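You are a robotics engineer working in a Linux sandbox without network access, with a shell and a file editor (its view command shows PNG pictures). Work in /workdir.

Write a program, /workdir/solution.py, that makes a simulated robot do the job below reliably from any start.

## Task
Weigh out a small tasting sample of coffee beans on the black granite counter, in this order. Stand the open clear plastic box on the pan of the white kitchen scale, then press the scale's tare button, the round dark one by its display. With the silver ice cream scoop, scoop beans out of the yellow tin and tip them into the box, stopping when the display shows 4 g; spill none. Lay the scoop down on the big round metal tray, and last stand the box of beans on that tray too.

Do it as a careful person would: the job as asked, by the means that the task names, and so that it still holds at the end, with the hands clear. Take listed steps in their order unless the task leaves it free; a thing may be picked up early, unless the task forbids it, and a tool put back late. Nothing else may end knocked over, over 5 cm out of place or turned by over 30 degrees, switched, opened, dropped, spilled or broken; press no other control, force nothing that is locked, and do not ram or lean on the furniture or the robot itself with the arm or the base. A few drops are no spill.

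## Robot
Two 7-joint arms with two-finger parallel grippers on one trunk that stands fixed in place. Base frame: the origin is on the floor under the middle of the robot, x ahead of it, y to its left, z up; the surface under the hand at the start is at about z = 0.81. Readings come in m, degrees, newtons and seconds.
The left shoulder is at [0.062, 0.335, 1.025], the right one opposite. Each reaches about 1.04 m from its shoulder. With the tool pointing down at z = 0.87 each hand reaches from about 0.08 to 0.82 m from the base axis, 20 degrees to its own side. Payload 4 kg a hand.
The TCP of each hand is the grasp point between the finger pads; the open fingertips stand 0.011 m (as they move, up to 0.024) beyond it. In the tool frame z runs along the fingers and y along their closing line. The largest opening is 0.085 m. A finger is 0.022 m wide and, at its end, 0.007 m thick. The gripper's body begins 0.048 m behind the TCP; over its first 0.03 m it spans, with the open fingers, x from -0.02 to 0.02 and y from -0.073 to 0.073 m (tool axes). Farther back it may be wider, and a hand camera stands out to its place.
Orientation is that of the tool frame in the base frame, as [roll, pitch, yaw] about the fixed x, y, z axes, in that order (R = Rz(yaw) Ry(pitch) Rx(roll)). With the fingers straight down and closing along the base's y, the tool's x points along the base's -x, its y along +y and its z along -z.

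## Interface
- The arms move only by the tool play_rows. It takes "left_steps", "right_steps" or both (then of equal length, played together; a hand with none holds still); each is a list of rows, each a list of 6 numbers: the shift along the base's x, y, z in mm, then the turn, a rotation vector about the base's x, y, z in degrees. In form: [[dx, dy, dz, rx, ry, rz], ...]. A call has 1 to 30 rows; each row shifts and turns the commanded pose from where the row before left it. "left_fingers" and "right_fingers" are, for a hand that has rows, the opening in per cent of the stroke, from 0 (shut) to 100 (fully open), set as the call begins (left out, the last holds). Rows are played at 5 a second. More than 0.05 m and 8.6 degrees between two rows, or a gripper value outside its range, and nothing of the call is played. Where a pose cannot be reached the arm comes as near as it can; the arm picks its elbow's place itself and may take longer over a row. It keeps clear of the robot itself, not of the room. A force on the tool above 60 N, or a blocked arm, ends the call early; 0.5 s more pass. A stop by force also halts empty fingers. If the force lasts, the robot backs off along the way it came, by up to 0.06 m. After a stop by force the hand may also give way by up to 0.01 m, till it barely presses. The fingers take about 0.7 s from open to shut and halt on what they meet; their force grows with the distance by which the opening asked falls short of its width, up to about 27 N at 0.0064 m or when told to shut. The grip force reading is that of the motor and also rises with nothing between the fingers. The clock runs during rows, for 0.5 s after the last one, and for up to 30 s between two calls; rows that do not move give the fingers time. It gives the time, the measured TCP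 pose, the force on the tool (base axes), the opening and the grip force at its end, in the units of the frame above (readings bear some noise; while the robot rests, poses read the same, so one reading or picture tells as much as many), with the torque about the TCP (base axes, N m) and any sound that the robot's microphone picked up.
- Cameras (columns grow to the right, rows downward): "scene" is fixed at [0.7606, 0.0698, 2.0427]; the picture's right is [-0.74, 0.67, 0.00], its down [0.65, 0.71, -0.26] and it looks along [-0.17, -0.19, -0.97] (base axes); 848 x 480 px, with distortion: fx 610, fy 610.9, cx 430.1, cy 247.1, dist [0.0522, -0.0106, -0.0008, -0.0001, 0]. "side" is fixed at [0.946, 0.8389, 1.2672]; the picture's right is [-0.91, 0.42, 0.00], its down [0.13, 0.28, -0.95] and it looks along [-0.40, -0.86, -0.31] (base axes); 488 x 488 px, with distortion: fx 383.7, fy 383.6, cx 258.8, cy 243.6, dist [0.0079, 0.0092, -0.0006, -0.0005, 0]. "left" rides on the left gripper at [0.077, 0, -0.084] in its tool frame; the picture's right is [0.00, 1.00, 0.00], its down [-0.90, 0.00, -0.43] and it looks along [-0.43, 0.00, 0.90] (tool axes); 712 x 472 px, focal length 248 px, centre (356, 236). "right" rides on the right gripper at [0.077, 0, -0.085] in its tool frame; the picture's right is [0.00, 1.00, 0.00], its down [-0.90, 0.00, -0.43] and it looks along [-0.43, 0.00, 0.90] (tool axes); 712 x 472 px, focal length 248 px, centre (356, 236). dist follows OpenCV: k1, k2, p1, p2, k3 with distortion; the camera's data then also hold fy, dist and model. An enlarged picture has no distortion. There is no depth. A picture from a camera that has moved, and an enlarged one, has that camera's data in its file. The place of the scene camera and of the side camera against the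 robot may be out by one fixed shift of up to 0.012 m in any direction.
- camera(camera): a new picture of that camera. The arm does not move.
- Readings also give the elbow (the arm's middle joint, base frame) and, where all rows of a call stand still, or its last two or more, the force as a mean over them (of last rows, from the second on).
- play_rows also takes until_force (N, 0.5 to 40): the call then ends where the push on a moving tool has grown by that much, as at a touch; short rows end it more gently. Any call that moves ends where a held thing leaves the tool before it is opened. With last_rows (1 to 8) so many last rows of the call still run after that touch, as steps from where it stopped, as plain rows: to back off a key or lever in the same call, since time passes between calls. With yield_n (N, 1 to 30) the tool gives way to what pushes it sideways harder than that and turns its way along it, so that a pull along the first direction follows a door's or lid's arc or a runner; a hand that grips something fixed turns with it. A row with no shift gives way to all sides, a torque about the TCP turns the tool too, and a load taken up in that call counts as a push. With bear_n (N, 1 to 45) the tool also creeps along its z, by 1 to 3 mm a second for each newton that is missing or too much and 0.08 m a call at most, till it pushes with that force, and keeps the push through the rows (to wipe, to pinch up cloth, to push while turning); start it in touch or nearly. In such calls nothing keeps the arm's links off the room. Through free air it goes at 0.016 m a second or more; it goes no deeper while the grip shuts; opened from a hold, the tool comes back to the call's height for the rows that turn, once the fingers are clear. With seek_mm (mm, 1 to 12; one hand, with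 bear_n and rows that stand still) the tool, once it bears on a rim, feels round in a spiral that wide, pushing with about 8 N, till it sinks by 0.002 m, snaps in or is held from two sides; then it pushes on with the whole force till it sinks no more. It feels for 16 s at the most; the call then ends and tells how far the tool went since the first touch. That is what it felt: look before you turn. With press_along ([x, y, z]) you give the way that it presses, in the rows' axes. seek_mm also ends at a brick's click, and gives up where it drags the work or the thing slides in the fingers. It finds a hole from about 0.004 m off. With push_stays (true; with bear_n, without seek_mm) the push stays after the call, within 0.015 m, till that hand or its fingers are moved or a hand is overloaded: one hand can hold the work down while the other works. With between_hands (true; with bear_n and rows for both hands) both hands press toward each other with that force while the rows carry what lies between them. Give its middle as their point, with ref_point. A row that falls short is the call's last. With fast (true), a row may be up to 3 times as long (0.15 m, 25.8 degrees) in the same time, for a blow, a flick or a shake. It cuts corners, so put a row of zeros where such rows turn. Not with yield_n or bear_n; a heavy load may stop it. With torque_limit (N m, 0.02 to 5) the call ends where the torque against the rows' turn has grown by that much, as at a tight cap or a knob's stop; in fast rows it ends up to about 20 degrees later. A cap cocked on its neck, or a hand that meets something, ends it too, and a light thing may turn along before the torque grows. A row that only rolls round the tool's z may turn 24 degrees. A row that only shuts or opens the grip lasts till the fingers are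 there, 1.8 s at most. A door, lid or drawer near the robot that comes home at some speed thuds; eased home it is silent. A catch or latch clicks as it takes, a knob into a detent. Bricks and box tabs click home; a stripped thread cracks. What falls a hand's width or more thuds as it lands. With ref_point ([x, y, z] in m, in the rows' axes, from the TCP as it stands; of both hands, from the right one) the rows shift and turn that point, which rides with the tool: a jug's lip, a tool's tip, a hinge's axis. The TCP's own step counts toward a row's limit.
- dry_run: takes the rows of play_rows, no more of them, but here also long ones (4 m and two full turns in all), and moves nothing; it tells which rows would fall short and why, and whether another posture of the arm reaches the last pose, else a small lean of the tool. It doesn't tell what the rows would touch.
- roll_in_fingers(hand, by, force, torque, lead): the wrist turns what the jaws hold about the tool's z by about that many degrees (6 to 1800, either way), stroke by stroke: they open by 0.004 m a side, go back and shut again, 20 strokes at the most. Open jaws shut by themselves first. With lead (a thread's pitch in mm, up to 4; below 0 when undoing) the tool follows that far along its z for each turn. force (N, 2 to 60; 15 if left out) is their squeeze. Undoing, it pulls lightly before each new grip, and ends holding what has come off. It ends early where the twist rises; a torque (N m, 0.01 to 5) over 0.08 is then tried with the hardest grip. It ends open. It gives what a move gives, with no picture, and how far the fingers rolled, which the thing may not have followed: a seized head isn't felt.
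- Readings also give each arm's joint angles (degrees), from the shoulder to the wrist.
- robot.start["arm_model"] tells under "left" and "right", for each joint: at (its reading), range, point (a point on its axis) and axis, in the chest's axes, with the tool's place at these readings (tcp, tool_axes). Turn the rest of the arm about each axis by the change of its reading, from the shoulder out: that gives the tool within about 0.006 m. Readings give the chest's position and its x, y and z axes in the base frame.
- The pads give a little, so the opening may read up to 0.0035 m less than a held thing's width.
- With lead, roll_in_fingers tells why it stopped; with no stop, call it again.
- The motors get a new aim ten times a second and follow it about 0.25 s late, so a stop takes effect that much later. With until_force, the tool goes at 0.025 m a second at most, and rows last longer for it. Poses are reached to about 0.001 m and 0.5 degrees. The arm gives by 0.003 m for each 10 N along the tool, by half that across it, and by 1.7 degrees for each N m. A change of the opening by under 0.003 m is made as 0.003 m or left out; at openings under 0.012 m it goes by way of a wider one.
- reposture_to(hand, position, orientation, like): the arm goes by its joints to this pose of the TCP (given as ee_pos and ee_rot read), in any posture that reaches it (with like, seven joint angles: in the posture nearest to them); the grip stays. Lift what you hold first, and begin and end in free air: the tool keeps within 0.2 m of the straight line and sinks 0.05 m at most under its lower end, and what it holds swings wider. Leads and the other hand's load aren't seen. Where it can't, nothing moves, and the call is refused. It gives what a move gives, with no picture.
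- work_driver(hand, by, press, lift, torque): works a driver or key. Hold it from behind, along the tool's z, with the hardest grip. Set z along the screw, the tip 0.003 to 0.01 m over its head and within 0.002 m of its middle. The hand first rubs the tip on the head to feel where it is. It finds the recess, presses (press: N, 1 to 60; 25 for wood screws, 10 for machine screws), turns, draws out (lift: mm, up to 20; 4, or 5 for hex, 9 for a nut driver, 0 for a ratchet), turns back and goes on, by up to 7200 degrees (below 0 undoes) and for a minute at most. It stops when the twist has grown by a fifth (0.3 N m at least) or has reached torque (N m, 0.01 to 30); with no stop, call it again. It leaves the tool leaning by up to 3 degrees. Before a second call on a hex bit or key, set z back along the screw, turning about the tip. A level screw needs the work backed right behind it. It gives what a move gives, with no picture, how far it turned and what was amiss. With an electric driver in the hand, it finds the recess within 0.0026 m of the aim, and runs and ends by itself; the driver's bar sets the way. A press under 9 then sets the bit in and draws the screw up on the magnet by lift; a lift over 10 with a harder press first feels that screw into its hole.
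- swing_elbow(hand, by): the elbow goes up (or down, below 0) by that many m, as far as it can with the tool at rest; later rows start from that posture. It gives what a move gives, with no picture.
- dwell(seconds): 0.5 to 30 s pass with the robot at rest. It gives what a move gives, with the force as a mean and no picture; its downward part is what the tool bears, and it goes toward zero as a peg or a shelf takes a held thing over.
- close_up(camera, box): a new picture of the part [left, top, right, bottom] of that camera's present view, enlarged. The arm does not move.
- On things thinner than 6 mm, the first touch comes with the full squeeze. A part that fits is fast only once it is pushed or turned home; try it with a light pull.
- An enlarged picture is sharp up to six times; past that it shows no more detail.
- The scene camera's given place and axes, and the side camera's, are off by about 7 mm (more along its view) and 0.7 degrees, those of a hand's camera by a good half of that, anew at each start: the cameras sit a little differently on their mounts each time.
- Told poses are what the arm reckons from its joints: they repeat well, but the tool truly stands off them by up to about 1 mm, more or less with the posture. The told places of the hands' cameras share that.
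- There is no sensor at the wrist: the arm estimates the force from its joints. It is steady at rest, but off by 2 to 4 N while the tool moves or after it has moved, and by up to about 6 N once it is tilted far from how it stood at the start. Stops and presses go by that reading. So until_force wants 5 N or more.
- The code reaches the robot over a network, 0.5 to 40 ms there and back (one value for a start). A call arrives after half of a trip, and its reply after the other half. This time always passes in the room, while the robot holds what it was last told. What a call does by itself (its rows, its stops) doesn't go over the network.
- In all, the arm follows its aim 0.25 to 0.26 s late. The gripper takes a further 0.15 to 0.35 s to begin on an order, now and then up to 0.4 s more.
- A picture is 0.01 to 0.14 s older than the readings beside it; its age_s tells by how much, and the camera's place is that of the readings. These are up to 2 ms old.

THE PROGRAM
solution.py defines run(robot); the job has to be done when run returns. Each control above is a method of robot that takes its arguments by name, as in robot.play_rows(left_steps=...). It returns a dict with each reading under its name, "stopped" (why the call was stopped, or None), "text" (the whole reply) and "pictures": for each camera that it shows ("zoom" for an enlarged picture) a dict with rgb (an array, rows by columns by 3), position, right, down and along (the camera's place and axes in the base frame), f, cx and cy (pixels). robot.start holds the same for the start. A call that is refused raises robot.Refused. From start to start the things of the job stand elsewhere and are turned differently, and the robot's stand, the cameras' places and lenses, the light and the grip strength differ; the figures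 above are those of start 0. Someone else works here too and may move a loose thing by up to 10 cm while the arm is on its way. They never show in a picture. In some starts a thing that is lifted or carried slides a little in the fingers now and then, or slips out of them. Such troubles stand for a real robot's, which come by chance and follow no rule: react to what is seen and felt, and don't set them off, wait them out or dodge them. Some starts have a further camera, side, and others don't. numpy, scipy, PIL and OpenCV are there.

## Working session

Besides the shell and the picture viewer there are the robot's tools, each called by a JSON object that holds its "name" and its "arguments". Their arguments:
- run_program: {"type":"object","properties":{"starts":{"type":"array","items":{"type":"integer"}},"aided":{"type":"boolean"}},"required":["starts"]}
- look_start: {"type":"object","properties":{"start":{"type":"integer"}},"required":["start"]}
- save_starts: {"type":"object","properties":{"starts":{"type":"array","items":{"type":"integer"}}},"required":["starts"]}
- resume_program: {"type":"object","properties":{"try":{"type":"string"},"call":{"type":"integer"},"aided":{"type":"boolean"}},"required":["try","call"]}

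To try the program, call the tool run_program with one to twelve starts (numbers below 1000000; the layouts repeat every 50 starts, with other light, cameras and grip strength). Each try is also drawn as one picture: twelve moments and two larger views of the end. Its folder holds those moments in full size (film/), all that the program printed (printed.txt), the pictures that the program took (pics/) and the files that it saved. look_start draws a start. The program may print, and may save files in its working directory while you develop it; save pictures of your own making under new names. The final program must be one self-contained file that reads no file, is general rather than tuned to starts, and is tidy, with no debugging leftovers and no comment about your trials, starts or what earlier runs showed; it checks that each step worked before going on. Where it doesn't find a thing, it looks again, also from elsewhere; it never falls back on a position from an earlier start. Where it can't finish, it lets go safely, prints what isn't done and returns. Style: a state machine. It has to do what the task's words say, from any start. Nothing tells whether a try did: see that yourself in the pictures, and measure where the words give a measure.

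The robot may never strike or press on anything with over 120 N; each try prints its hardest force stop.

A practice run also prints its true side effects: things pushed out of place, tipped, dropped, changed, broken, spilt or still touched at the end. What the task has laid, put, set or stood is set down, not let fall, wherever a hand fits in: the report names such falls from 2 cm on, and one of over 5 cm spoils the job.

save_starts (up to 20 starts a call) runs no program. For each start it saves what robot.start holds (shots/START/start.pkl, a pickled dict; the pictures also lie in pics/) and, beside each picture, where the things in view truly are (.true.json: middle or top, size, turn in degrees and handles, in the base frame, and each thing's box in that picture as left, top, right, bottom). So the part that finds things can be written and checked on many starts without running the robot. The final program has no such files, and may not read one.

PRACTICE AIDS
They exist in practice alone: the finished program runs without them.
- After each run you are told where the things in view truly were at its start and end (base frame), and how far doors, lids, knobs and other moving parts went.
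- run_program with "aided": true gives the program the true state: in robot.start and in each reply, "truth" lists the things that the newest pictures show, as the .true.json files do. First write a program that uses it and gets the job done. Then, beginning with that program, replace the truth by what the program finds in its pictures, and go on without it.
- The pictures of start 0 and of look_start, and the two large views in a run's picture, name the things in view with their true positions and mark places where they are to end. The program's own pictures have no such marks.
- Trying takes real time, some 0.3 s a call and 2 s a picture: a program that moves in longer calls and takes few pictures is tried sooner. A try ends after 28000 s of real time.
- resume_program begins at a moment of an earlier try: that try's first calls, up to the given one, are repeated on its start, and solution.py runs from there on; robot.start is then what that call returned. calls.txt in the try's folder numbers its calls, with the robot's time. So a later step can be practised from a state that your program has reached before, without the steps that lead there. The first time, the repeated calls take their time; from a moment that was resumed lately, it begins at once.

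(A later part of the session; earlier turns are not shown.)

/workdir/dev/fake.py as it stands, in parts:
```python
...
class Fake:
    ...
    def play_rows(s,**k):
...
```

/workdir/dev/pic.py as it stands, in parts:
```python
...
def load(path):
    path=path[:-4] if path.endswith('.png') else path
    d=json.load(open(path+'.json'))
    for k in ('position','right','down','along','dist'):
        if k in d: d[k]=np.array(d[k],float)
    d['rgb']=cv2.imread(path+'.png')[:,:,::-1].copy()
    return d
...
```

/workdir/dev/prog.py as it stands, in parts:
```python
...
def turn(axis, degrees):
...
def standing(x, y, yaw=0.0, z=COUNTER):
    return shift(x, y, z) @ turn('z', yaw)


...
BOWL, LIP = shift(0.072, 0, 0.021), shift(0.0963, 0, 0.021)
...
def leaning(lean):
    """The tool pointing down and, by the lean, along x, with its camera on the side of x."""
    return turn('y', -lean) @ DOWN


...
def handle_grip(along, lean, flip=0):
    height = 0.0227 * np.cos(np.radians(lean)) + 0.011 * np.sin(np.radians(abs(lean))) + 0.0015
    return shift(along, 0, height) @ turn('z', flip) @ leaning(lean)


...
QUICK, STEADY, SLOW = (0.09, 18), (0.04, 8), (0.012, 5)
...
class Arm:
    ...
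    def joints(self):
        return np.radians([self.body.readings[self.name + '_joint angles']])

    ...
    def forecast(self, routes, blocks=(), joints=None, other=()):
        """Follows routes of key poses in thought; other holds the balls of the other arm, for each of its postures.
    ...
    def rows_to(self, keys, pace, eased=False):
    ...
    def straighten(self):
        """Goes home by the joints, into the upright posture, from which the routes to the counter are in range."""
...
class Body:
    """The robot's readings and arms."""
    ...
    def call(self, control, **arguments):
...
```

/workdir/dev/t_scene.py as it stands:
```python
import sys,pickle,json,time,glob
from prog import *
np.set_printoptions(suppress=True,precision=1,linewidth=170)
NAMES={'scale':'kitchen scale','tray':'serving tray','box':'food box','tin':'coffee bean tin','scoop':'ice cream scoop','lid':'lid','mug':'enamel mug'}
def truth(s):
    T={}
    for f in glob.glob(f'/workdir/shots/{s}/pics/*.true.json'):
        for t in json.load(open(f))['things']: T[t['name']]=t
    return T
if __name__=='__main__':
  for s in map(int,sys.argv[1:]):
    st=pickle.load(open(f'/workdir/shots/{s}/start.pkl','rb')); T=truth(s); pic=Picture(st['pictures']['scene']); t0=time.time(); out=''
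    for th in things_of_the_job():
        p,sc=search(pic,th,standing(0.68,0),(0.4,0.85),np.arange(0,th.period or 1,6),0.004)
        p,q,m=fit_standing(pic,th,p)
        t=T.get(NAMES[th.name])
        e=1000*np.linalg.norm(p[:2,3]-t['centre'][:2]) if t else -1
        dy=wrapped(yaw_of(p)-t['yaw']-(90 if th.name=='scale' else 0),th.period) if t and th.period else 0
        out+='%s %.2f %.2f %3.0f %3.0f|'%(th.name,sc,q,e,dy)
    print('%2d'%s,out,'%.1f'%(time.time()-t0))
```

```bash
cd /workdir && grep -v "mount\|the force on the tool changed\|display" runs/017_start6/printed.txt | cut -c1-170 | sed -n '25,200p'
```

```text
[23 56s]   spot box fixed (0.451 -0.233 -1) err [0.5 1.9] yaw -0.1
[23 56s]   spot tin fixed (0.381 0.220 0) err [-0.2  1.8] yaw 0.0
[23 56s]   spot scoop fixed (0.607 0.202 -35) err [-0.4  2.8] yaw 0.1
[23 56s]   spot lid fixed (0.432 -0.463 89) err [1.8 3.2] yaw -1.4
[23 56s] STATE box_to_scale cpu 10.3
[24 61s]   go right [ 450 -275  913] off 0.9 mm 0.3 w 34.0 q [-17  23 -26 108   4  50 -10]
[25 61s]   spot box hand (0.450 -0.235 -1) err [0.4 0.1] yaw -0.3
[26 65s]   feel right short 1.1 [-0.3, 1.0, 0.9]
[27 66s]   fingers right 0 w 6.9
[28 67s]   go right [ 449 -276  897] off 0.9 mm 0.1 w 6.9 q [-16  24 -25 110   4  48 -11]
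[29 72s]   go right [557 -64 897] off 0.6 mm 0.3 w 6.9 q [  33   38    6   82    0   54 -119]
[30 72s]   spot scale hand (0.570 -0.063 -0) err [-0.1  3.1] yaw -0.1
[31 74s]   feel right short 3.0 [-0.8, 2.0, 2.0]
[32 76s]   fingers right 40 w 34.0
[33 77s]   go right [557 -63 929] off 0.7 mm 0.0 w 34.0 q [  34   35    6   80    0   59 -119]
[35 79s]   go right [ 496  -38 1002] off 0.5 mm 0.4 w 34.0 q [  37   25    5   83   -3   63 -122]
[36 79s]   spot scale hand (0.570 -0.063 -0) err [0.3 3.2] yaw -0.1
[37 79s] STATE tare cpu 13.3
[38 82s]   go right [ 484 -118  905] off 0.7 mm 0.2 w 0.0 q [  35   30   12   94   -7   56 -140]
[39 82s]   spot scale hand (0.570 -0.064 -0) err [0.2 2.4] yaw -0.2
[40 84s]   go right [ 484 -118  863] off 0.8 mm 0.2 w 0.0 q [  34   34   12   97   -9   50 -139]
[42 87s]   go right [ 484 -118  905] off 0.8 mm 0.2 w 0.0 q [  34   30   12   94   -7   57 -140]
[44 89s]   go right [ 528  -47 1004] off 0.5 mm 0.1 w 0.0 q [  36   30   11   75  -10   70 -143]
[45 89s]   spot scale hand (0.571 -0.063 -0) err [0.6 3.3] yaw -0.0
[46 89s] STATE fetch_tin cpu 16.0
[46 89s] STATE take_scoop cpu 16.5
[46 89s] STATE turn_scoop cpu 16.6
[47 96s]   go right [ 280 -710 1070] off 0.6 mm 0.2 w 0.0 q [-93  26 -53  79  20  85  11] FORECAST OFF [-53   7 -81  -2  29   3 -27]
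[48 99s]   go left [574 225 884] off 0.6 mm 0.2 w 51.3 q [ -4  41 -26  83  19  61   8]
[49 99s]   spot scoop hand (0.608 0.200 -35) err [1.2 0.7] yaw -0.4
[50 102s]   feel left short 1.4 [0.6, -0.4, -1.3]
[51 104s]   fingers left 0 w 26.9
[52 105s]   go left [575 224 850] off 0.7 mm 0.1 w 26.9 q [ -3  43 -25  85  20  56   8]
[53 107s]   go left [590 315 850] off 0.4 mm 0.2 w 26.9 q [-16  45 -31  84  26  58  39]
[54 109s]   feel left short 4.7 [0.4, 0.1, -0.4]
[55 110s]   fingers left 60 w 50.8
[56 111s]   go left [591 315 884] off 0.8 mm 0.2 w 50.8 q [-16  43 -32  82  24  62  40]
[56 111s] STATE take_scoop cpu 18.5
[57 113s]   go left [583 328 882] off 0.8 mm 0.2 w 50.8 q [-67  69 -64 104  -6  28  96]
[58 113s]   spot scoop hand (0.614 0.279 -62) err [ 3.  -1.1] yaw -0.6
[59 114s]   go left [588 327 872] off 0.7 mm 0.1 w 50.8 q [-66  70 -63 102  -5  30  96]
[60 116s]   feel left short 0.6 [1.8, 0.6, -0.7]
[61 118s]   fingers left 0 w 26.9
[61 118s] STATE dig cpu 19.2
[62 120s]   go left [588 328 956] off 0.9 mm 0.2 w 26.9 q [-67  60 -67 101 -10  36  92]
[63 122s]   go left [ 408  319 1029] off 1.1 mm 0.2 w 26.9 q [-64  32 -73  96   6  77  96]
[64 122s]   spot tin hand (0.382 0.217 0) err [ 0.7 -1.2] yaw 0.0
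[65 126s]   feel left short 1.2 [-0.6, 1.0, -1.4]
[66 126s]   grip lean 59.9 [-54.7  -0.7  21.3] err [ 0.3 -2.1  2. ]
[66 126s]   spot tin hand (0.382 0.217 0) err [ 0.8 -0.9] yaw 0.0
[67 127s]   go left [ 394  264 1000] off 0.7 mm 0.3 w 26.9 q [-31  16 -62 106  24  70  66]
[68 130s]   go left [398 280 978] off 1.0 mm 0.5 w 26.9 q [-51  24 -68 107  14  64  84]
[69 130s]   grip lean 60.6 [-54.1  -0.3  18.7] err [-0.3 -3.2  3.1]
[69 130s]   spot tin hand (0.381 0.213 0) err [ 0.5 -0.5] yaw 0.0
[70 135s]   go left [407 315 958] off 0.8 mm 0.2 w 26.9 q [-60  38 -69 104  11  66  95]
[72 136s]   grip lean 58.7 [-54.5  -0.8  20.6] err [ 0.9 -2.1  2.3]
[72 136s]   spot tin hand (0.382 0.215 0) err [ 0.9 -0.1] yaw 0.0
[72 136s] STATE pour cpu 20.0
[73 138s]   go left [ 407  313 1024] off 1.3 mm 0.1 w 26.9 q [-63  33 -73  97   6  76  95]
[74 142s]   go left [ 531   30 1027] off 0.9 mm 0.3 w 26.9 q [  1  25 -39  89  13  48   9]
[75 142s]   spot scale hand (0.570 -0.066 -0) err [ 0.2 -0.3] yaw -0.2
[75 142s]   spot box hand (0.601 -0.068 -90) err [ 3.5 -1.6] yaw 0.0
[76 145s]   go left [531  30 956] off 0.8 mm 0.2 w 26.9 q [  3  29 -36  97  16  37   7]
[102 166s]   go left [531  30 956] off 0.8 mm 0.2 w 26.9 q [  7  28 -30  96  11  37  11]
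[104 168s]   go left [ 531   30 1027] off 0.8 mm 0.2 w 26.9 q [  5  24 -33  89   8  48  13]
[104 168s] STATE empty_scoop cpu 22.6
[105 171s]   go left [ 408  315 1027] off 0.8 mm 0.1 w 26.9 q [-56  24 -57  97  -4  76 107]
[106 171s]   spot tin hand (0.382 0.214 0) err [ 0.8 -0.7] yaw 0.0
[107 174s]   feel left short 0.8 [0.6, 0.8, -3.4]
[108 174s]   grip lean 60.0 [-57.4  -0.7  23.1] err [ 0.5 -2.1 -0.2]
[108 174s]   spot tin hand (0.382 0.215 0) err [ 0.8 -0.4] yaw 0.0
empty_scoop: the wrist cannot tip the scoop out
[108 174s] STATE recover cpu 22.9
[109 174s]   spot scale fixed (0.570 -0.064 0) err [0.2 1.9] yaw 0.1
[109 174s]   spot tray fixed (0.811 -0.575 0) err [-0.6  2.1] yaw 0.0
[109 174s]   spot box fixed (0.597 -0.062 -90) err [-0.5  4.4] yaw 0.0
[109 174s]   spot tin fixed NOT SEEN
[109 174s]   spot lid fixed (0.432 -0.463 89) err [1.7 3.2] yaw -1.4
[109 174s] STATE empty_scoop cpu 24.4
[110 177s]   go left [ 408  315 1033] off 1.0 mm 0.1 w 26.9 q [-56  23 -56  96  -4  77 107]
[111 178s]   go left [ 408  316 1031] off 0.4 mm 0.4 w 26.9 q [-56  24 -56  96  -4  77 107]
[112 178s]   spot tin hand (0.382 0.214 0) err [ 1.  -0.6] yaw 0.0
[113 182s]   feel left short 0.5 [-1.3, 0.4, -4.5]
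[114 182s]   grip lean 59.7 [-57.1  -0.9  23.9] err [ 0.9 -2.2  0.3]
[114 182s]   spot tin hand (0.382 0.215 0) err [ 0.8 -0.4] yaw 0.0
empty_scoop: the wrist cannot tip the scoop out
[114 182s] STATE recover cpu 24.6
[115 182s]   spot scale fixed (0.570 -0.064 0) err [0.2 1.9] yaw 0.1
[115 182s]   spot tray fixed (0.812 -0.574 0) err [-0.3  2.5] yaw 0.0
[115 182s]   spot box fixed (0.597 -0.062 -90) err [-0.5  4.4] yaw 0.0
[115 182s]   spot tin fixed NOT SEEN
[115 182s]   spot lid fixed (0.432 -0.463 88) err [1.8 3.4] yaw -1.5
[115 182s] STATE empty_scoop cpu 26.0
[116 185s]   go left [ 409  316 1030] off 0.5 mm 0.1 w 26.9 q [-56  24 -56  96  -4  77 108]
[117 186s]   go left [ 408  315 1031] off 1.0 mm 0.3 w 26.9 q [-56  24 -56  97  -4  77 108]
[118 186s]   spot tin hand (0.382 0.214 0) err [ 1.1 -0.7] yaw 0.0
[119 190s]   feel left short 1.3 [1.0, -1.9, -1.3]
[120 190s]   grip lean 60.1 [-56.9  -1.1  22.8] err [ 0.8 -2.1  1.1]
[120 190s]   spot tin hand (0.382 0.214 0) err [ 0.7 -0.6] yaw 0.0
empty_scoop: the wrist cannot tip the scoop out
[120 190s] STATE recover cpu 26.3
[121 190s]   spot scale fixed (0.570 -0.064 0) err [0.2 1.9] yaw 0.1
[121 190s]   spot tray fixed (0.811 -0.575 0) err [-0.5  2.3] yaw 0.0
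[121 190s]   spot box fixed (0.597 -0.062 -90) err [-0.5  4.4] yaw 0.0
[121 190s]   spot tin fixed NOT SEEN
[121 190s]   spot lid fixed (0.432 -0.463 89) err [1.7 3.2] yaw -1.4
[121 190s] STATE empty_scoop cpu 27.7
[122 193s]   go left [ 407  314 1031] off 1.4 mm 0.3 w 26.9 q [-56  24 -56  96  -4  78 107]
[123 194s]   go left [ 408  316 1030] off 0.1 mm 0.1 w 26.9 q [-56  24 -56  96  -4  77 108]
[124 194s]   spot tin hand (0.382 0.214 0) err [ 1.  -0.8] yaw 0.0
[125 197s]   feel left short 1.2 [0.6, 0.3, -2.5]
[126 197s]   grip lean 60.0 [-57.1  -0.8  23.1] err [ 0.9 -1.7  0.5]
[126 197s]   spot tin hand (0.382 0.215 0) err [ 0.7 -0.4] yaw 0.0
empty_scoop: the wrist cannot tip the scoop out
[126 197s] STATE give_up cpu 28.0
[126 197s] STATE empty_scoop cpu 28.0
[127 199s]   go left [ 408  315 1030] off 0.8 mm 0.1 w 26.9 q [-57  24 -57  97  -4  77 108]
[128 200s]   go left [ 408  316 1031] off 0.7 mm 0.2 w 26.9 q [-56  24 -57  96  -4  77 107]
[129 200s]   spot tin hand (0.382 0.214 0) err [ 1.1 -0.8] yaw 0.0
[130 203s]   feel left short 0.9 [1.0, -1.1, -2.4]
[131 203s]   grip lean 60.2 [-57.   -0.8  22.6] err [ 0.9 -2.4  0.3]
[131 203s]   spot tin hand (0.382 0.214 0) err [ 0.7 -0.5] yaw 0.0
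give_up: the wrist cannot tip the scoop out
[132 205s]   go left [408 315 963] off 0.5 mm 0.1 w 26.9 q [-54  29 -54 104  -1  66 107]
[133 208s]   go left [443 363 934] off 0.5 mm 0.3 w 26.9 q [-86  51 -59 121 -30  39 121]
[134 214s]   feel left short 6.2 [0.4, -0.7, 0.1]
[135 215s]   fingers left 60 w 51.3
[136 216s]   go left [442 363 884] off 0.6 mm 0.2 w 51.3 q [-83  58 -56 122 -26  33 124]
[136 216s] STATE return_tin cpu 28.8
[137 219s]   go left [ 280  710 1070] off 0.5 mm 0.1 w 51.3 q [-68  18 -11  80   4  82  27] FORECAST OFF [ 19  -4  29   1 -11  -2  10]
Not done: weigh out 4 g; lay the scoop on the tray; stand the box on the tray
```

```bash
cd /workdir && ls runs/017_start0 runs/017_start0/film; sed -n '108,125p' runs/017_start0/calls.txt | cut -c1-400; sed -n '84,92p' runs/017_start2/calls.txt | cut -c1-400
```

```text
runs/017_start0:
calls.txt
film
film.png
pics
printed.txt
solution.py

runs/017_start0/film:
00_0s.png
01_21s.png
02_44s.png
03_59s.png
04_80s.png
05_101s.png
06_132s.png
07_149s.png
08_181s.png
09_215s.png
10_220s.png
11_245s.png
108 209.7 s play_rows
109 209.7 s close_up
110 210.5 s play_rows
111 210.5 s close_up
112 211.2 s play_rows
113 211.2 s close_up
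114 212.0 s play_rows
115 215.1 s play_rows
116 215.1 s camera
117 217.5 s play_rows
118 217.5 s camera
119 219.8 s play_rows
120 219.8 s camera
121 222.0 s play_rows
122 222.7 s play_rows
123 224.7 s play_rows
124 225.8 s play_rows
125 228.2 s play_rows
84 138.6 s play_rows
85 138.6 s close_up
86 139.3 s play_rows
87 139.3 s close_up
88 140.1 s play_rows
89 140.1 s camera
90 143.0 s play_rows
91 148.5 s play_rows
92 148.5 s camera
```

View /workdir/runs/017_start0/film.png

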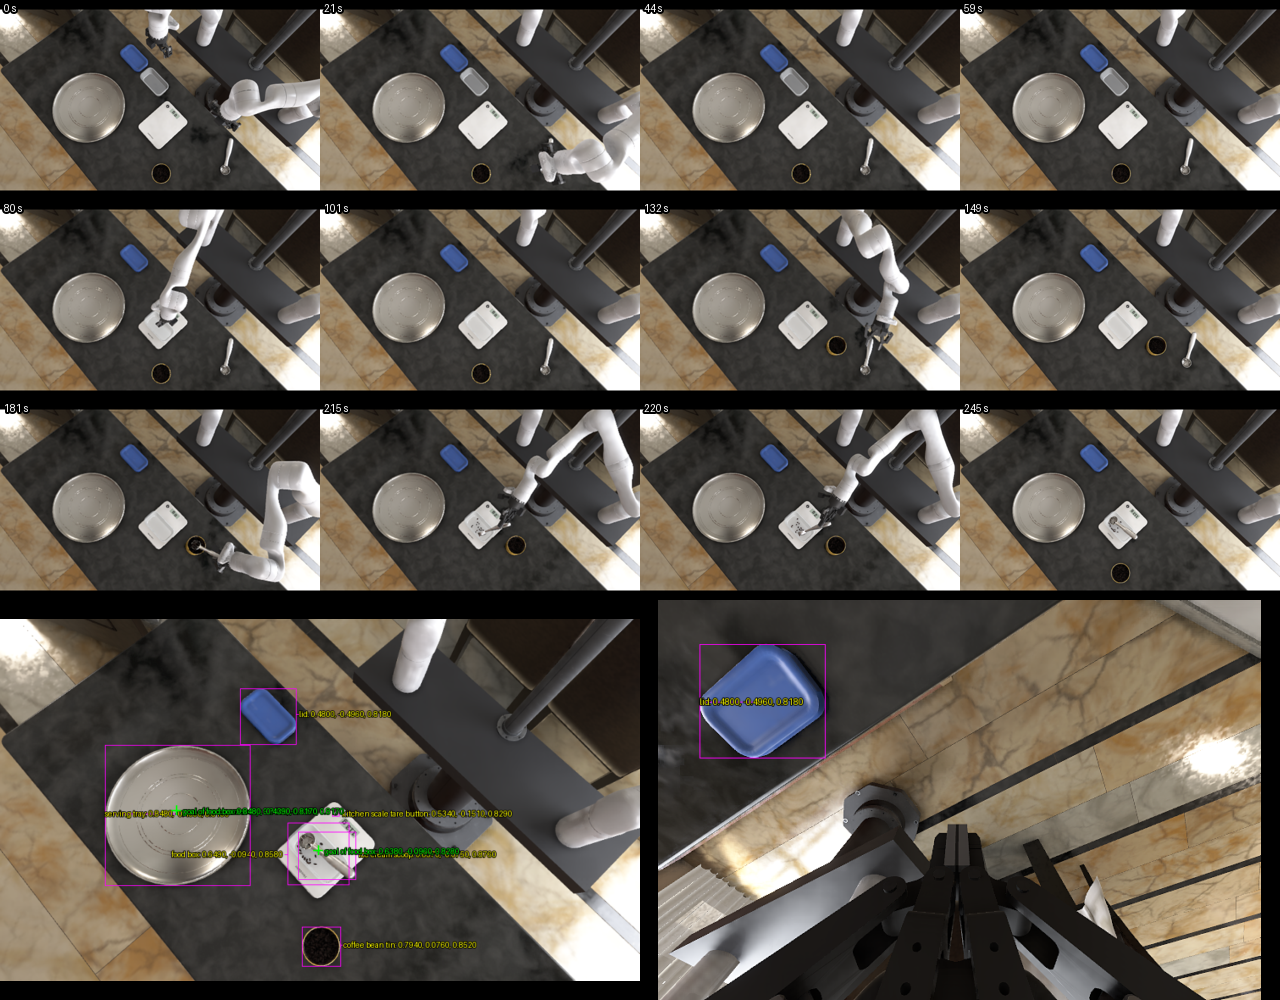

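```bash
cd /workdir && cat dev/exp.py | head -60; cat dev/kin.py | head -60; python - <<'E'
import pickle,glob
f=sorted(glob.glob('shots/*/start.pkl'))[0]
s=pickle.load(open(f,'rb'))
print(s['arm_model']['left'])
print(s.keys()); print(s['text'][:1500])
E
```

```text
import sys; sys.path.insert(0,'/workdir/dev')
from base import *
from kin import *
np.set_printoptions(suppress=True,precision=4,linewidth=150)
Z=0.81
def rz(d): return Rv([0,0,d])
def ry(d): return Rv([0,d,0])
def rx(d): return Rv([d,0,0])
def dense(poses,step=0.04,ang=10):
    out=[poses[0]]
    for (p0,R0),(p1,R1) in zip(poses[:-1],poses[1:]):
        w=Rot.from_matrix(R1@R0.T).as_rotvec(degrees=True); d=np.array(p1)-p0
        n=max(1,int(np.ceil(max(np.linalg.norm(d)/step,np.linalg.norm(w)/ang))))
        out+=[(p0+d*t,Rv(w*t)@R0) for t in np.arange(1,n+1)/n]
    return out
class X(B):
    def __init__(s,robot):
        B.__init__(s,robot)
        st=robot.start if 'arm_model' in robot.start else dict(robot.start,arm_model=pickle.load(open('/workdir/shots/0/start.pkl','rb'))['arm_model'])
        s.k={h:Kin(st,h) for h in ('left','right')}
    def best(s,h,poses):
        k=s.k[h]; rng=np.random.default_rng(0); q=rng.uniform(k.lo,k.hi,(200,7))*0.8
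        D=dense(poses)
        for i in range(40): q,e=k.step(q,D[0][0],D[0][1])
        q0=q.copy(); sc=np.where(e<0.002,1e3,-1e3)
        for p,R in D:
            for i in range(4): q,e=k.step(q,p,R)
            m=np.degrees(np.minimum(q-k.lo,k.hi-q)).min(1); el=k.fk(q)[2][:,3,2]
            sc=np.minimum(sc,np.minimum(m,(el-1.1)*200)-1e4*np.maximum(0,e-0.002))
        cur=np.radians(s.s[h+'_joint angles'])
        i=np.argmax(np.minimum(sc,25)-2*np.abs(q0-cur).max(1))
        return sc[i],np.degrees(q0[i])
    def goto(s,h,poses):
        sc,q=s.best(h,poses); p,R=poses[0]
        r=s.upd(s.r.reposture_to(hand=h,position=[float(x) for x in p],orientation=[float(x) for x in Rot.from_matrix(R).as_euler('xyz',degrees=True)],like=[float(x) for x in q]))
        print('goto',h,round(sc,1),q.round(),r[h+'_joint angles'],r['t'],r['stopped'],np.array(r[h+'_ee_pos'])-p)
    def path(s,h,poses,step=0.04,ang=8,f=None,**k):
        D=dense([s.pose(h)]+list(poses),step,ang)
        rows=[np.r_[(b[0]-a[0])*1000,Rot.from_matrix(b[1]@a[1].T).as_rotvec(degrees=True)] for a,b in zip(D[:-1],D[1:])]
        t=time.time(); r=s.play(h,rows,f,**k); p1,R1=s.pose(h); p,R=poses[-1]
        print('path',h,np.round(p,3),'err',np.round((p1-p)*1000,1),round(np.degrees(Rot.from_matrix(R1@R.T).magnitude()),1),'F',r[h+'_force'],'M',r[h+'_moment'],'w',r[h+'_width'],'t',r['t'],'real',round(time.time()-t,1))
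        return r
    def fingers(s,h,f):
        r=s.play(h,[[0]*6]*5,f); print('fingers',h,r[h+'_width'],r[h+'_gripper_force']); return r
    def tell(s,*names):
        for n in names: print('  truth',{k:v for k,v in s.truth[n].items() if k not in('box',)})
def up(pose,d): return (pose[0]+[0,0,d],pose[1])
def scoop_points():
    t=np.linspace(0,2*np.pi,24,endpoint=False); P=[]
    for r,w in ((0.012,0),(0.018,0.004),(0.0218,0.010),(0.0235,0.016),(0.0243,0.021)):
        P.append(np.c_[0.072+r*np.cos(t),r*np.sin(t),w+0*t])
    U=np.arange(-0.095,0.05,0.003)
    for u,r,w in zip(U,np.interp(U,[-0.095,-0.085,-0.03,0,0.02,0.05],[0.006,0.0125,0.013,0.0095,0.008,0.0095]),np.interp(U,[-0.09,-0.03,0.05],[0.012,0.015,0.015])):
        P.append(np.c_[u+0*t,r*np.cos(t),w+r*np.sin(t)])
    return np.vstack(P)
SP=scoop_points(); LIP=np.array([0.0963,0,0.021]); BOWL=np.array([0.072,0,0.021])
def tin_clear(x,z,th):
    P=(SP-LIP)@ry(th).T+[x,0,z]; r=np.hypot(P[:,0],P[:,1])
    return np.where(P[:,2]>0.085,np.hypot(np.maximum(0,0.0435-r)+np.maximum(0,r-0.046),P[:,2]-0.085),0.0435-r).min(),P[:,2].min()
def least_pitch(x,z,c):
import numpy as np
from scipy.spatial.transform import Rotation as Rot
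def skew(a): return np.array([[0,-a[2],a[1]],[a[2],0,-a[0]],[-a[1],a[0],0.]])
class Kin:
    def __init__(s,start,hand):
        m=start['arm_model'][hand]; c=np.array(start['chest position'])
        s.at=np.radians(m['at']); s.lo,s.hi=np.radians(m['range']).T
        s.pt=np.array(m['point'])+c; s.ax=np.array(m['axis']); s.ax/=np.linalg.norm(s.ax,axis=1)[:,None]
        s.tcp=np.array(m['tcp'])+c; s.R0=Rot.from_matrix(np.array(m['tool_axes']).T).as_matrix()
        s.K=[skew(a) for a in s.ax]
    def fk(s,q):
        q=np.atleast_2d(q); n=len(q); R=np.tile(np.eye(3),(n,1,1)); t=np.zeros((n,3)); pts=[];axs=[]
        for j in range(7):
            d=(q[:,j]-s.at[j])[:,None,None]; K=s.K[j]
            p=R@s.pt[j]+t; pts.append(p); axs.append(R@s.ax[j])
            R=R@(np.eye(3)+np.sin(d)*K+(1-np.cos(d))*(K@K)); t=p-R@s.pt[j]
        return R@s.tcp+t,R@s.R0,np.stack(pts,1),np.stack(axs,1)
    def step(s,q,P,Rt,damp=0.02):
        p,R,pts,axs=s.fk(q)
        e=np.concatenate([P-p,0.3*Rot.from_matrix(Rt@R.transpose(0,2,1)).as_rotvec()],1)
        J=np.concatenate([np.cross(axs,p[:,None]-pts),0.3*axs],2).transpose(0,2,1)
        dq=(J.transpose(0,2,1)@np.linalg.solve(J@J.transpose(0,2,1)+damp**2*np.eye(6),e[...,None]))[...,0]
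        dq*=np.minimum(1,0.5/(np.abs(dq).max(1)+1e-9))[:,None]
        return np.clip(q+dq,s.lo,s.hi),np.linalg.norm(e,axis=1)
{'at': [18.23, 22.92, -22.46, 72.34, 8.58, 86.34, 140.41], 'range': [[-175.0, 175.0], [-126.0, 126.0], [-175.0, 175.0], [2.0, 145.0], [-175.0, 175.0], [-117.0, 117.0], [-175.0, 175.0]], 'point': [[0.06, 0.33, -0.1284], [0.0617, 0.3351, 0.0], [0.1415, 0.3155, 0.1938], [0.2154, 0.285, 0.3885], [0.3716, 0.1475, 0.3762], [0.4529, 0.0799, 0.3695], [0.4529, 0.0798, 0.202]], 'axis': [[0.0, 0.0, -1.0], [0.3128, 0.9498, 0.0], [0.3699, -0.1218, 0.921], [0.6232, 0.7677, -0.1488], [0.7688, -0.6364, -0.0635], [0.6377, 0.7703, 0.0001], [0.0004, -0.0002, -1.0]], 'slides': [False, False, False, False, False, False, False], 'tcp': [0.4529, 0.0797, 0.06], 'tool_axes': [[-1.0, 0.0004, -0.0004], [0.0004, 1.0, -0.0002], [0.0004, -0.0002, -1.0]]}
dict_keys(['stopped', 'text', 't', 'left_ee_pos', 'left_ee_rot', 'left_force', 'left_moment', 'left_width', 'left_gripper_force', 'left_joint angles', 'left_elbow', 'right_ee_pos', 'right_ee_rot', 'right_force', 'right_moment', 'right_width', 'right_gripper_force', 'right_joint angles', 'right_elbow', 'chest position', 'chest axes', 'pictures', 'arm_model'])
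t: 0.0
left_ee_pos: [0.453, 0.0797, 1.085]
left_ee_rot: [180.0, 0.0, -180.0]
left_force: [0.0, 0.0, 0.0]
left_moment: [0.0, 0.0, 0.0]
left_width: 0.0851
left_gripper_force: 0.1
left_joint angles: [18.2, 22.9, -22.5, 72.3, 8.6, 86.3, 140.4]
left_elbow: [0.2151, 0.2849, 1.413]
right_ee_pos: [0.4339, -0.3276, 1.1039]
right_ee_rot: [-180.0, 0.1, 179.9]
right_force: [0.0, 0.0, 0.0]
right_moment: [0.0, 0.0, 0.0]
right_width: 0.0851
right_gripper_force: 0.1
right_joint angles: [120.6, -32.5, 83.2, 88.5, 32.4, 94.8, 144.4]
right_elbow: [0.1822, -0.514, 1.3829]
chest position: [-0.0, -0.0001, 1.0247]
chest axes: [[1.0, -0.0002, 0.0], [0.0002, 1.0, 0.0], [0.0, 0.0, 1.0]]
```

```bash
cd /workdir && cat dev/fake.py; ls start0/pics
```

```text
"""Kinematic stand-in for the robot, with perception replaced by the truth: tests the planning."""
import sys,time,json,glob,pickle,traceback
sys.path.insert(0,'/workdir/dev')
import prog as S
from prog import *
from t_scene import truth,NAMES
class Fake:
    class Refused(Exception): pass
    def __init__(s,n):
        s.start=pickle.load(open(f'/workdir/shots/{n}/start.pkl','rb')); s.b=Body(s); s.t=0; s.r=dict(s.start); s.b.readings=s.r
        s.q={a.name:a.joints for a in s.b.arms}; s.pics=0
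    def out(s):
        for a in s.b.arms:
            T=a.forward(s.q[a.name])[0][0]
            s.r[a.name+'_ee_pos']=T[:3,3].tolist(); s.r[a.name+'_ee_rot']=Rotation.from_matrix(T[:3,:3]).as_euler('xyz',degrees=True).tolist(); s.r[a.name+'_joint angles']=np.degrees(s.q[a.name][0]).tolist()
        s.r['stopped']=None; s.r['t']=s.t; return dict(s.r)
    def play_rows(s,**k):
        for a in s.b.arms:
            rows=k.get(a.name+'_steps')
            if rows is None: continue
            T=a.forward(s.q[a.name])[0][0]; assert 1<=len(rows)<=30
            for r in rows:
                m=3 if k.get('fast') else 1
                assert norm(r[:3])<=50*m and norm(r[3:])<=8.6*m,r
                T=T.copy(); T[:3,3]+=np.array(r[:3])/1000; T[:3,:3]=Rotation.from_rotvec(r[3:],degrees=True).as_matrix()@T[:3,:3]
                for i in range(3): s.q[a.name]=a.follow(s.q[a.name],T[None])
                s.t+=max(0.2,norm(r[:3])/25 if k.get('until_force') else 0)
            f=k.get(a.name+'_fingers')
            if f is not None:
                s.r[a.name+'_width']=f*0.00085 if f else (0.0265 if s.r[a.name+'_width']>0.045 else 0.007); s.t+=0.8*(len(rows)==1)
        s.t+=0.5; return s.out()
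    def reposture_to(s,hand,position,orientation,like): s.q[hand]=np.radians([like]); s.t+=5; s.rep+=1; return s.out()
    rep=0
    def dwell(s,seconds): s.t+=seconds; return s.out()
    def camera(s,camera): s.pics+=1; return {'pictures':s.start['pictures']}
    def close_up(s,camera,box): s.pics+=1; return {'pictures':{'zoom':s.start['pictures'][camera]}}
def go(n,verbose=False):
    T=truth(n); robot=Fake(n); log=[]
    class J(Job):
        def spot(s,picture,thing,anywhere=False):
            if thing.pose is None:
                t=T.get(NAMES[thing.name]); sc=T['kitchen scale']; F=standing(*sc['centre'][:2],sc['yaw']+90)
                if t: thing.pose=standing(*t['centre'][:2],t['yaw']+90*(thing.name=='scale'))
                else: thing.pose=F@(shift(0.18,0.44) if thing.name=='mug' else standing(-0.14,-0.4,90,0))
            return True
        def put(s,arm,places,sag=0.):
            th=arm.holding; Job.put(s,arm,places,sag); log.append('%s:%s(%.2f %.2f)'%(arm.name[0],th.name,*th.place[:2]))
    state={'n':0}
    def rd(p,pose):
        d=(pose@DISPLAY.pose@shift(z=0.018))[:3,3]
        if p.opening is None:
            eye=p.pose[:3,3]; sight=np.linspace(d,eye,80)[1:]
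            room=min((norm(sight[:,None]-a.postures()[0],axis=-1)-BALL_RADII).min() for a in j.arms)
            if room<0.015:
                log.append('[occl %s]'%('pour' if j.holder(j.scoop) else 'x')); return None
        if 'tare' in ' '.join(j.undone): return 80 if 'box on the scale' in ' '.join(j.undone) else 0
        state['n']+=1; return min(4,state['n']//6)
    S.read_display=rd; S.measure_grip=lambda p,t,g: g@turn('y',DROOP); S.search=lambda *a:iter([(None,1)]); S.fit=lambda *a:(None,1,1); Eyes.calibrate=lambda s,a,g:g
    S.print=lambda *a: log.append('!'+' '.join(map(str,a)))
    t0=time.process_time(); j=J(robot)
    try: j.run()
    except Exception: log.append(traceback.format_exc()[-900:])
    print(n,'t %.0f cpu %.0f pics %d rep %d'%(robot.t,time.process_time()-t0,robot.pics,robot.rep),'head %.0f %.0f %d'%(yaw_of(j.scooping.tin_frame),yaw_of(j.scooping.box_frame),j.scooping.roll_side) if j.scooping else '',' '.join(l for i,l in enumerate(log) if i==0 or l!=log[i-1]),flush=True)
DROOP=-1.5
if __name__=='__main__':
    for n in map(int,sys.argv[1:]): go(n)
000_left.json
000_left.png
000_right.json
000_right.png
000_scene.json
000_scene.png
000_side.json
000_side.png
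```

View /workdir/runs/017_start0/film/10_220s.png

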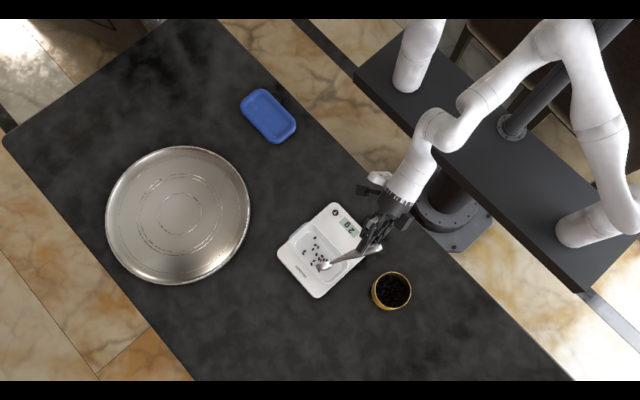

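```bash
cd /workdir && cp solution.py dev/sol_017.py && cat dev/prog.py > solution.py && cat >> solution.py <<'E'

np.set_printoptions(suppress=True, precision=3, linewidth=200)
def run(robot):
    import pickle, time
    if 'arm_model' not in robot.start:
        robot.start['arm_model'] = pickle.load(open('/workdir/shots/0/start.pkl','rb'))['arm_model']
    body = Body(robot); arm = body.arms[0]
    print(np.degrees(arm.joints), body.readings['left_elbow'])
    def show(r):
        print({k: v for k, v in r.items() if k not in ('pictures', 'truth', 'text')}); print(r['text'][:900]); print('-----')
    scoop = arm.pose @ inv(handle_grip(-0.057, 51))
    bowl = scoop @ BOWL
    for s in (1, -1):
        keys = [bowl @ turn('x', s * a) @ inv(BOWL) @ handle_grip(-0.057, 51) for a in (6, 12, 18, 24)]
        rows = arm.rows_to(keys, STEADY)
        t = time.time(); show(robot.dry_run(left_steps=rows.tolist())); print('real', time.time() - t)
    show(robot.dry_run(left_steps=[[0, 0, 20, 0, 0, 0]] * 3))
    show(robot.play_rows(left_steps=[[0, 0, 20, 0, 0, 0]] * 3))
    for by in (0.05, -0.05):
        try: r = body.call('swing_elbow', hand='left', by=by); show(r)
        except Exception as e: print(e)
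E
```

```text
(no output)
```

{"name": "resume_program", "arguments": {"try": "runs/017_start0", "call": 113}}

```text
start 0: the program ran to its end; ended at 214 s after 6 calls; force stops 0; side effects: ice cream scoop is still touched; picture: runs/018_start0/film.png
truly, at the start (base frame, m): food box middle [0.5, -0.296, 0.84], turned -90.0 degrees; kitchen scale pan top [0.638, -0.096, 0.828], turned -90.0 degrees; kitchen scale tare button middle [0.534, -0.151, 0.829], slid to -0.0 (shut 0.0, open 0.002); ice cream scoop middle [0.484, 0.248, 0.823], turned 31.0 degrees; coffee bean tin middle [0.793, 0.08, 0.852], turned -91.0 degrees; serving tray middle [0.848, -0.439, 0.819], turned 95.0 degrees; lid middle [0.48, -0.496, 0.818], turned -90.0 degrees; kitchen scale middle [0.62, -0.096, 0.819], turned -90.0 degrees
truly, at the end (base frame, m): food box middle [0.647, -0.094, 0.858], turned 90.0 degrees; kitchen scale pan top [0.638, -0.096, 0.828], turned -90.0 degrees; kitchen scale tare button middle [0.534, -0.151, 0.829], slid to -0.0 (shut 0.0, open 0.002); ice cream scoop middle [0.608, -0.031, 0.933], turned -27.0 degrees; coffee bean tin middle [0.576, 0.099, 0.852], turned -91.0 degrees; serving tray middle [0.848, -0.439, 0.819], turned 95.0 degrees; kitchen scale middle [0.62, -0.096, 0.819], turned -90.0 degrees; lid middle [0.48, -0.496, 0.818], turned -90.0 degrees
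truly, parts that move: kitchen scale tare button slides from 0 (shut) to 2 (open) mm: -0 at the start, -0 to 1.5 on the way, -0 at the end
6, 6.7, 91.4, 69.8], 'right_elbow': [0.378, -0.3761, 1.2969], 'chest position': [-0.0, -0.0001, 1.0247], 'chest axes': [[1.0, 0.0, 0.0], [0.0, 1.0, 0.0], [0.0, 0.0, 1.0]]}
t: 212.9
left_ee_pos: [0.5605, -0.0204, 0.9691]
left_ee_rot: [-124.3, 14.0, -86.0]
left_force: [1.2, 0.0, -2.3]
left_moment: [-0.16, -0.16, -0.09]
left_width: 0.0266
left_gripper_force: 26.8
left_joint angles: [100.9, 67.5, 86.5, 98.8, -39.2, 31.1, 71.7]
left_elbow: [-0.0031, -0.0561, 1.1801]
left hand out of reach, approached as far as the arm can: row 1
right_ee_pos: [0.602, -0.1804, 0.9791]
right_ee_rot: [-166.3, -15.5, 86.8]
right_force: [1.5, -0.7, -0.8]
right_moment: [0.03, 0.09, 0.1]
right_width: 0.0
right_gripper_force: 21.3
right_joint angles: [-7.0, 50.2, -34.7, 51.6, 6.7, 91.4, 69.8]
right_elbow: [0.378, -0.3761, 1.2969]
chest position: [-0.0, -0.0001, 1.0247]
chest axes: [[1.0, 0.0, 0.0], [0.0, 1.0, 0.0], [0.0, 0.0, 1.0]]
-----
{'stopped': None, 't': 213.7, 'left_ee_pos': [0.5605, -0.0203, 0.9691], 'left_ee_rot': [-124.3, 14.0, -86.0], 'left_force': [1.2, 0.1, -2.3], 'left_moment': [-0.15, -0.15, -0.12], 'left_width': 0.0266, 'left_gripper_force': 27.0, 'left_joint angles': [100.9, 67.5, 86.5, 98.8, -39.2, 31.1, 71.7], 'left_elbow': [-0.0031, -0.0561, 1.1801], 'left hand out of reach, approached as far as the arm can': 'row 1', 'right_ee_pos': [0.602, -0.1804, 0.9791], 'right_ee_rot': [-166.3, -15.5, 86.8], 'right_force': [1.7, -0.4, -0.7], 'right_moment': [-0.02, 0.11, 0.09], 'right_width': 0.0, 'right_gripper_force': 22.4, 'right_joint angles': [-7.0, 50.2, -34.7, 51.6, 6.7, 91.4, 69.8], 'right_elbow': [0.378, -0.3761, 1.2969], 'chest position': [-0.0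, -0.0001, 1.0247], 'chest axes': [[1.0, 0.0, 0.0], [0.0, 1.0, 0.0], [0.0, 0.0, 1.0]]}
t: 213.7
left_ee_pos: [0.5605, -0.0203, 0.9691]
left_ee_rot: [-124.3, 14.0, -86.0]
left_force: [1.2, 0.1, -2.3]
left_moment: [-0.15, -0.15, -0.12]
left_width: 0.0266
left_gripper_force: 27.0
left_joint angles: [100.9, 67.5, 86.5, 98.8, -39.2, 31.1, 71.7]
left_elbow: [-0.0031, -0.0561, 1.1801]
left hand out of reach, approached as far as the arm can: row 1
right_ee_pos: [0.602, -0.1804, 0.9791]
right_ee_rot: [-166.3, -15.5, 86.8]
right_force: [1.7, -0.4, -0.7]
right_moment: [-0.02, 0.11, 0.09]
right_width: 0.0
right_gripper_force: 22.4
right_joint angles: [-7.0, 50.2, -34.7, 51.6, 6.7, 91.4, 69.8]
right_elbow: [0.378, -0.3761, 1.2969]
chest position: [-0.0, -0.0001, 1.0247]
chest axes: [[1.0, 0.0, 0.0], [0.0, 1.0, 0.0], [0.0, 0.0, 1.0]]
-----
```

```bash
cd /workdir && grep -v "^left_\|^right_\|^chest\|^t:" runs/018_start0/printed.txt | cut -c1-700
```

```text
[[100.7  68.3  85.8  99.2 -40.   30.3  71.6]] [-0.0018, -0.0589, 1.1739]
{'stopped': None, 'left hand would fall short': "row 1, 2, 3, 4 (row 1: the arm would meet the robot's body; short by 0.0 m and 6.0 degrees; another posture of the arm reaches the last pose)"}
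left hand would fall short: row 1, 2, 3, 4 (row 1: the arm would meet the robot's body; short by 0.0 m and 6.0 degrees; another posture of the arm reaches the last pose)
-----
real 0.5488491058349609
{'stopped': None, 'every row is in reach': ''}
every row is in reach
-----
real 0.2256176471710205
{'stopped': None, 'left hand would fall short': "row 1, 2, 3 (row 1: the arm would meet the robot's body; short by 0.01 m and 0.0 degrees; another posture of the arm reaches the last pose)"}
left hand would fall short: row 1, 2, 3 (row 1: the arm would meet the robot's body; short by 0.01 m and 0.0 degrees; another posture of the arm reaches the last pose)
-----
{'stopped': None, 't': 212.1, 'left_ee_pos': [0.5604, -0.0204, 0.9692], 'left_ee_rot': [-124.3, 13.9, -86.0], 'left_force': [1.3, 0.2, -2.4], 'left_moment': [-0.15, -0.17, -0.13], 'left_width': 0.0266, 'left_gripper_force': 26.2, 'left_joint angles': [100.9, 67.4, 86.5, 98.8, -39.2, 31.1, 71.7], 'left_elbow': [-0.0031, -0.0561, 1.1801], 'left hand out of reach, approached as far as the arm can': "row 1 (row 1: the arm would meet the robot's body; short by 0.01 m and 0.0 degrees)", 'right_ee_pos': [0.602, -0.1804, 0.9791], 'right_ee_rot': [-166.3, -15.5, 86.8], 'right_force': [1.6, -0.5, -0.8], 'right_moment': [0.0, 0.09, 0.11], 'right_width': 0.0, 'right_gripper_force': 21.8, 'right_joint an
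left hand out of reach, approached as far as the arm can: row 1 (row 1: the arm would meet the robot's body; short by 0.01 m and 0.0 degrees)
left joints allow a turn about the tool's z of: [0.0, 0.0]
-----
{'stopped': None, 't': 212.9, 'left_ee_pos': [0.5605, -0.0204, 0.9691], 'left_ee_rot': [-124.3, 14.0, -86.0], 'left_force': [1.2, 0.0, -2.3], 'left_moment': [-0.16, -0.16, -0.09], 'left_width': 0.0266, 'left_gripper_force': 26.8, 'left_joint angles': [100.9, 67.5, 86.5, 98.8, -39.2, 31.1, 71.7], 'left_elbow': [-0.0031, -0.0561, 1.1801], 'left hand out of reach, approached as far as the arm can': 'row 1', 'right_ee_pos': [0.602, -0.1804, 0.9791], 'right_ee_rot': [-166.3, -15.5, 86.8], 'right_force': [1.5, -0.7, -0.8], 'right_moment': [0.03, 0.09, 0.1], 'right_width': 0.0, 'right_gripper_force': 21.3, 'right_joint angles': [-7.0, 50.2, -34.7, 51.6, 6.7, 91.4, 69.8], 'right_elbow': [0.378, -0.3
left hand out of reach, approached as far as the arm can: row 1
-----
{'stopped': None, 't': 213.7, 'left_ee_pos': [0.5605, -0.0203, 0.9691], 'left_ee_rot': [-124.3, 14.0, -86.0], 'left_force': [1.2, 0.1, -2.3], 'left_moment': [-0.15, -0.15, -0.12], 'left_width': 0.0266, 'left_gripper_force': 27.0, 'left_joint angles': [100.9, 67.5, 86.5, 98.8, -39.2, 31.1, 71.7], 'left_elbow': [-0.0031, -0.0561, 1.1801], 'left hand out of reach, approached as far as the arm can': 'row 1', 'right_ee_pos': [0.602, -0.1804, 0.9791], 'right_ee_rot': [-166.3, -15.5, 86.8], 'right_force': [1.7, -0.4, -0.7], 'right_moment': [-0.02, 0.11, 0.09], 'right_width': 0.0, 'right_gripper_force': 22.4, 'right_joint angles': [-7.0, 50.2, -34.7, 51.6, 6.7, 91.4, 69.8], 'right_elbow': [0.378, -0
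left hand out of reach, approached as far as the arm can: row 1
-----
```

```bash
cd /workdir && cat dev/prog.py > solution.py && cat >> solution.py <<'E'

np.set_printoptions(suppress=True, precision=3, linewidth=200)
def run(robot):
    import pickle, time
    body = Body(robot); arm, right = body.arms
    rng = np.random.default_rng(int(1e4 * body.readings['left_ee_pos'][0]))
    right.straighten(); arm.straighten()
    log = []
    def play(rows, fast):
        q0, p0 = arm.joints[0], arm.pose
        r = body.call('play_rows', left_steps=np.asarray(rows).tolist(), fast=fast)
        why = [v for k, v in r.items() if 'out of reach' in k]
        log.append(dict(q0=q0, p0=p0, rows=np.asarray(rows), q1=arm.joints[0], p1=arm.pose, fast=fast, why=why, t=r['t'], text=r['text']))
        return why
    n = 0
    while len(log) < 260:
        pose = standing(rng.uniform(0.33, 0.75), rng.uniform(-0.15, 0.7), rng.uniform(-180, 180), rng.uniform(1.0, 1.08)) @ leaning(rng.uniform(0, 60))
        if arm.forecast(np.array([[pose]]))[0][0] < 0.3: continue
        n += 1
        fast = bool(n % 2)
        rows = arm.rows_to([pose], QUICK if fast else STEADY)
        if n % 5 == 0:
            why = play(rows[:30], fast)
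        else:
            for row in rows:
                why = play([row], fast)
                if why: break
        if why or body.readings['left_elbow'][2] < 1.0:
            print(why, np.degrees(arm.joints), body.readings['left_elbow'])
            arm.straighten()
    pickle.dump(dict(log=log, start={k: v for k, v in robot.start.items() if k != 'pictures'}), open('ik.pkl', 'wb'))
E
```

```text
(no output)
```

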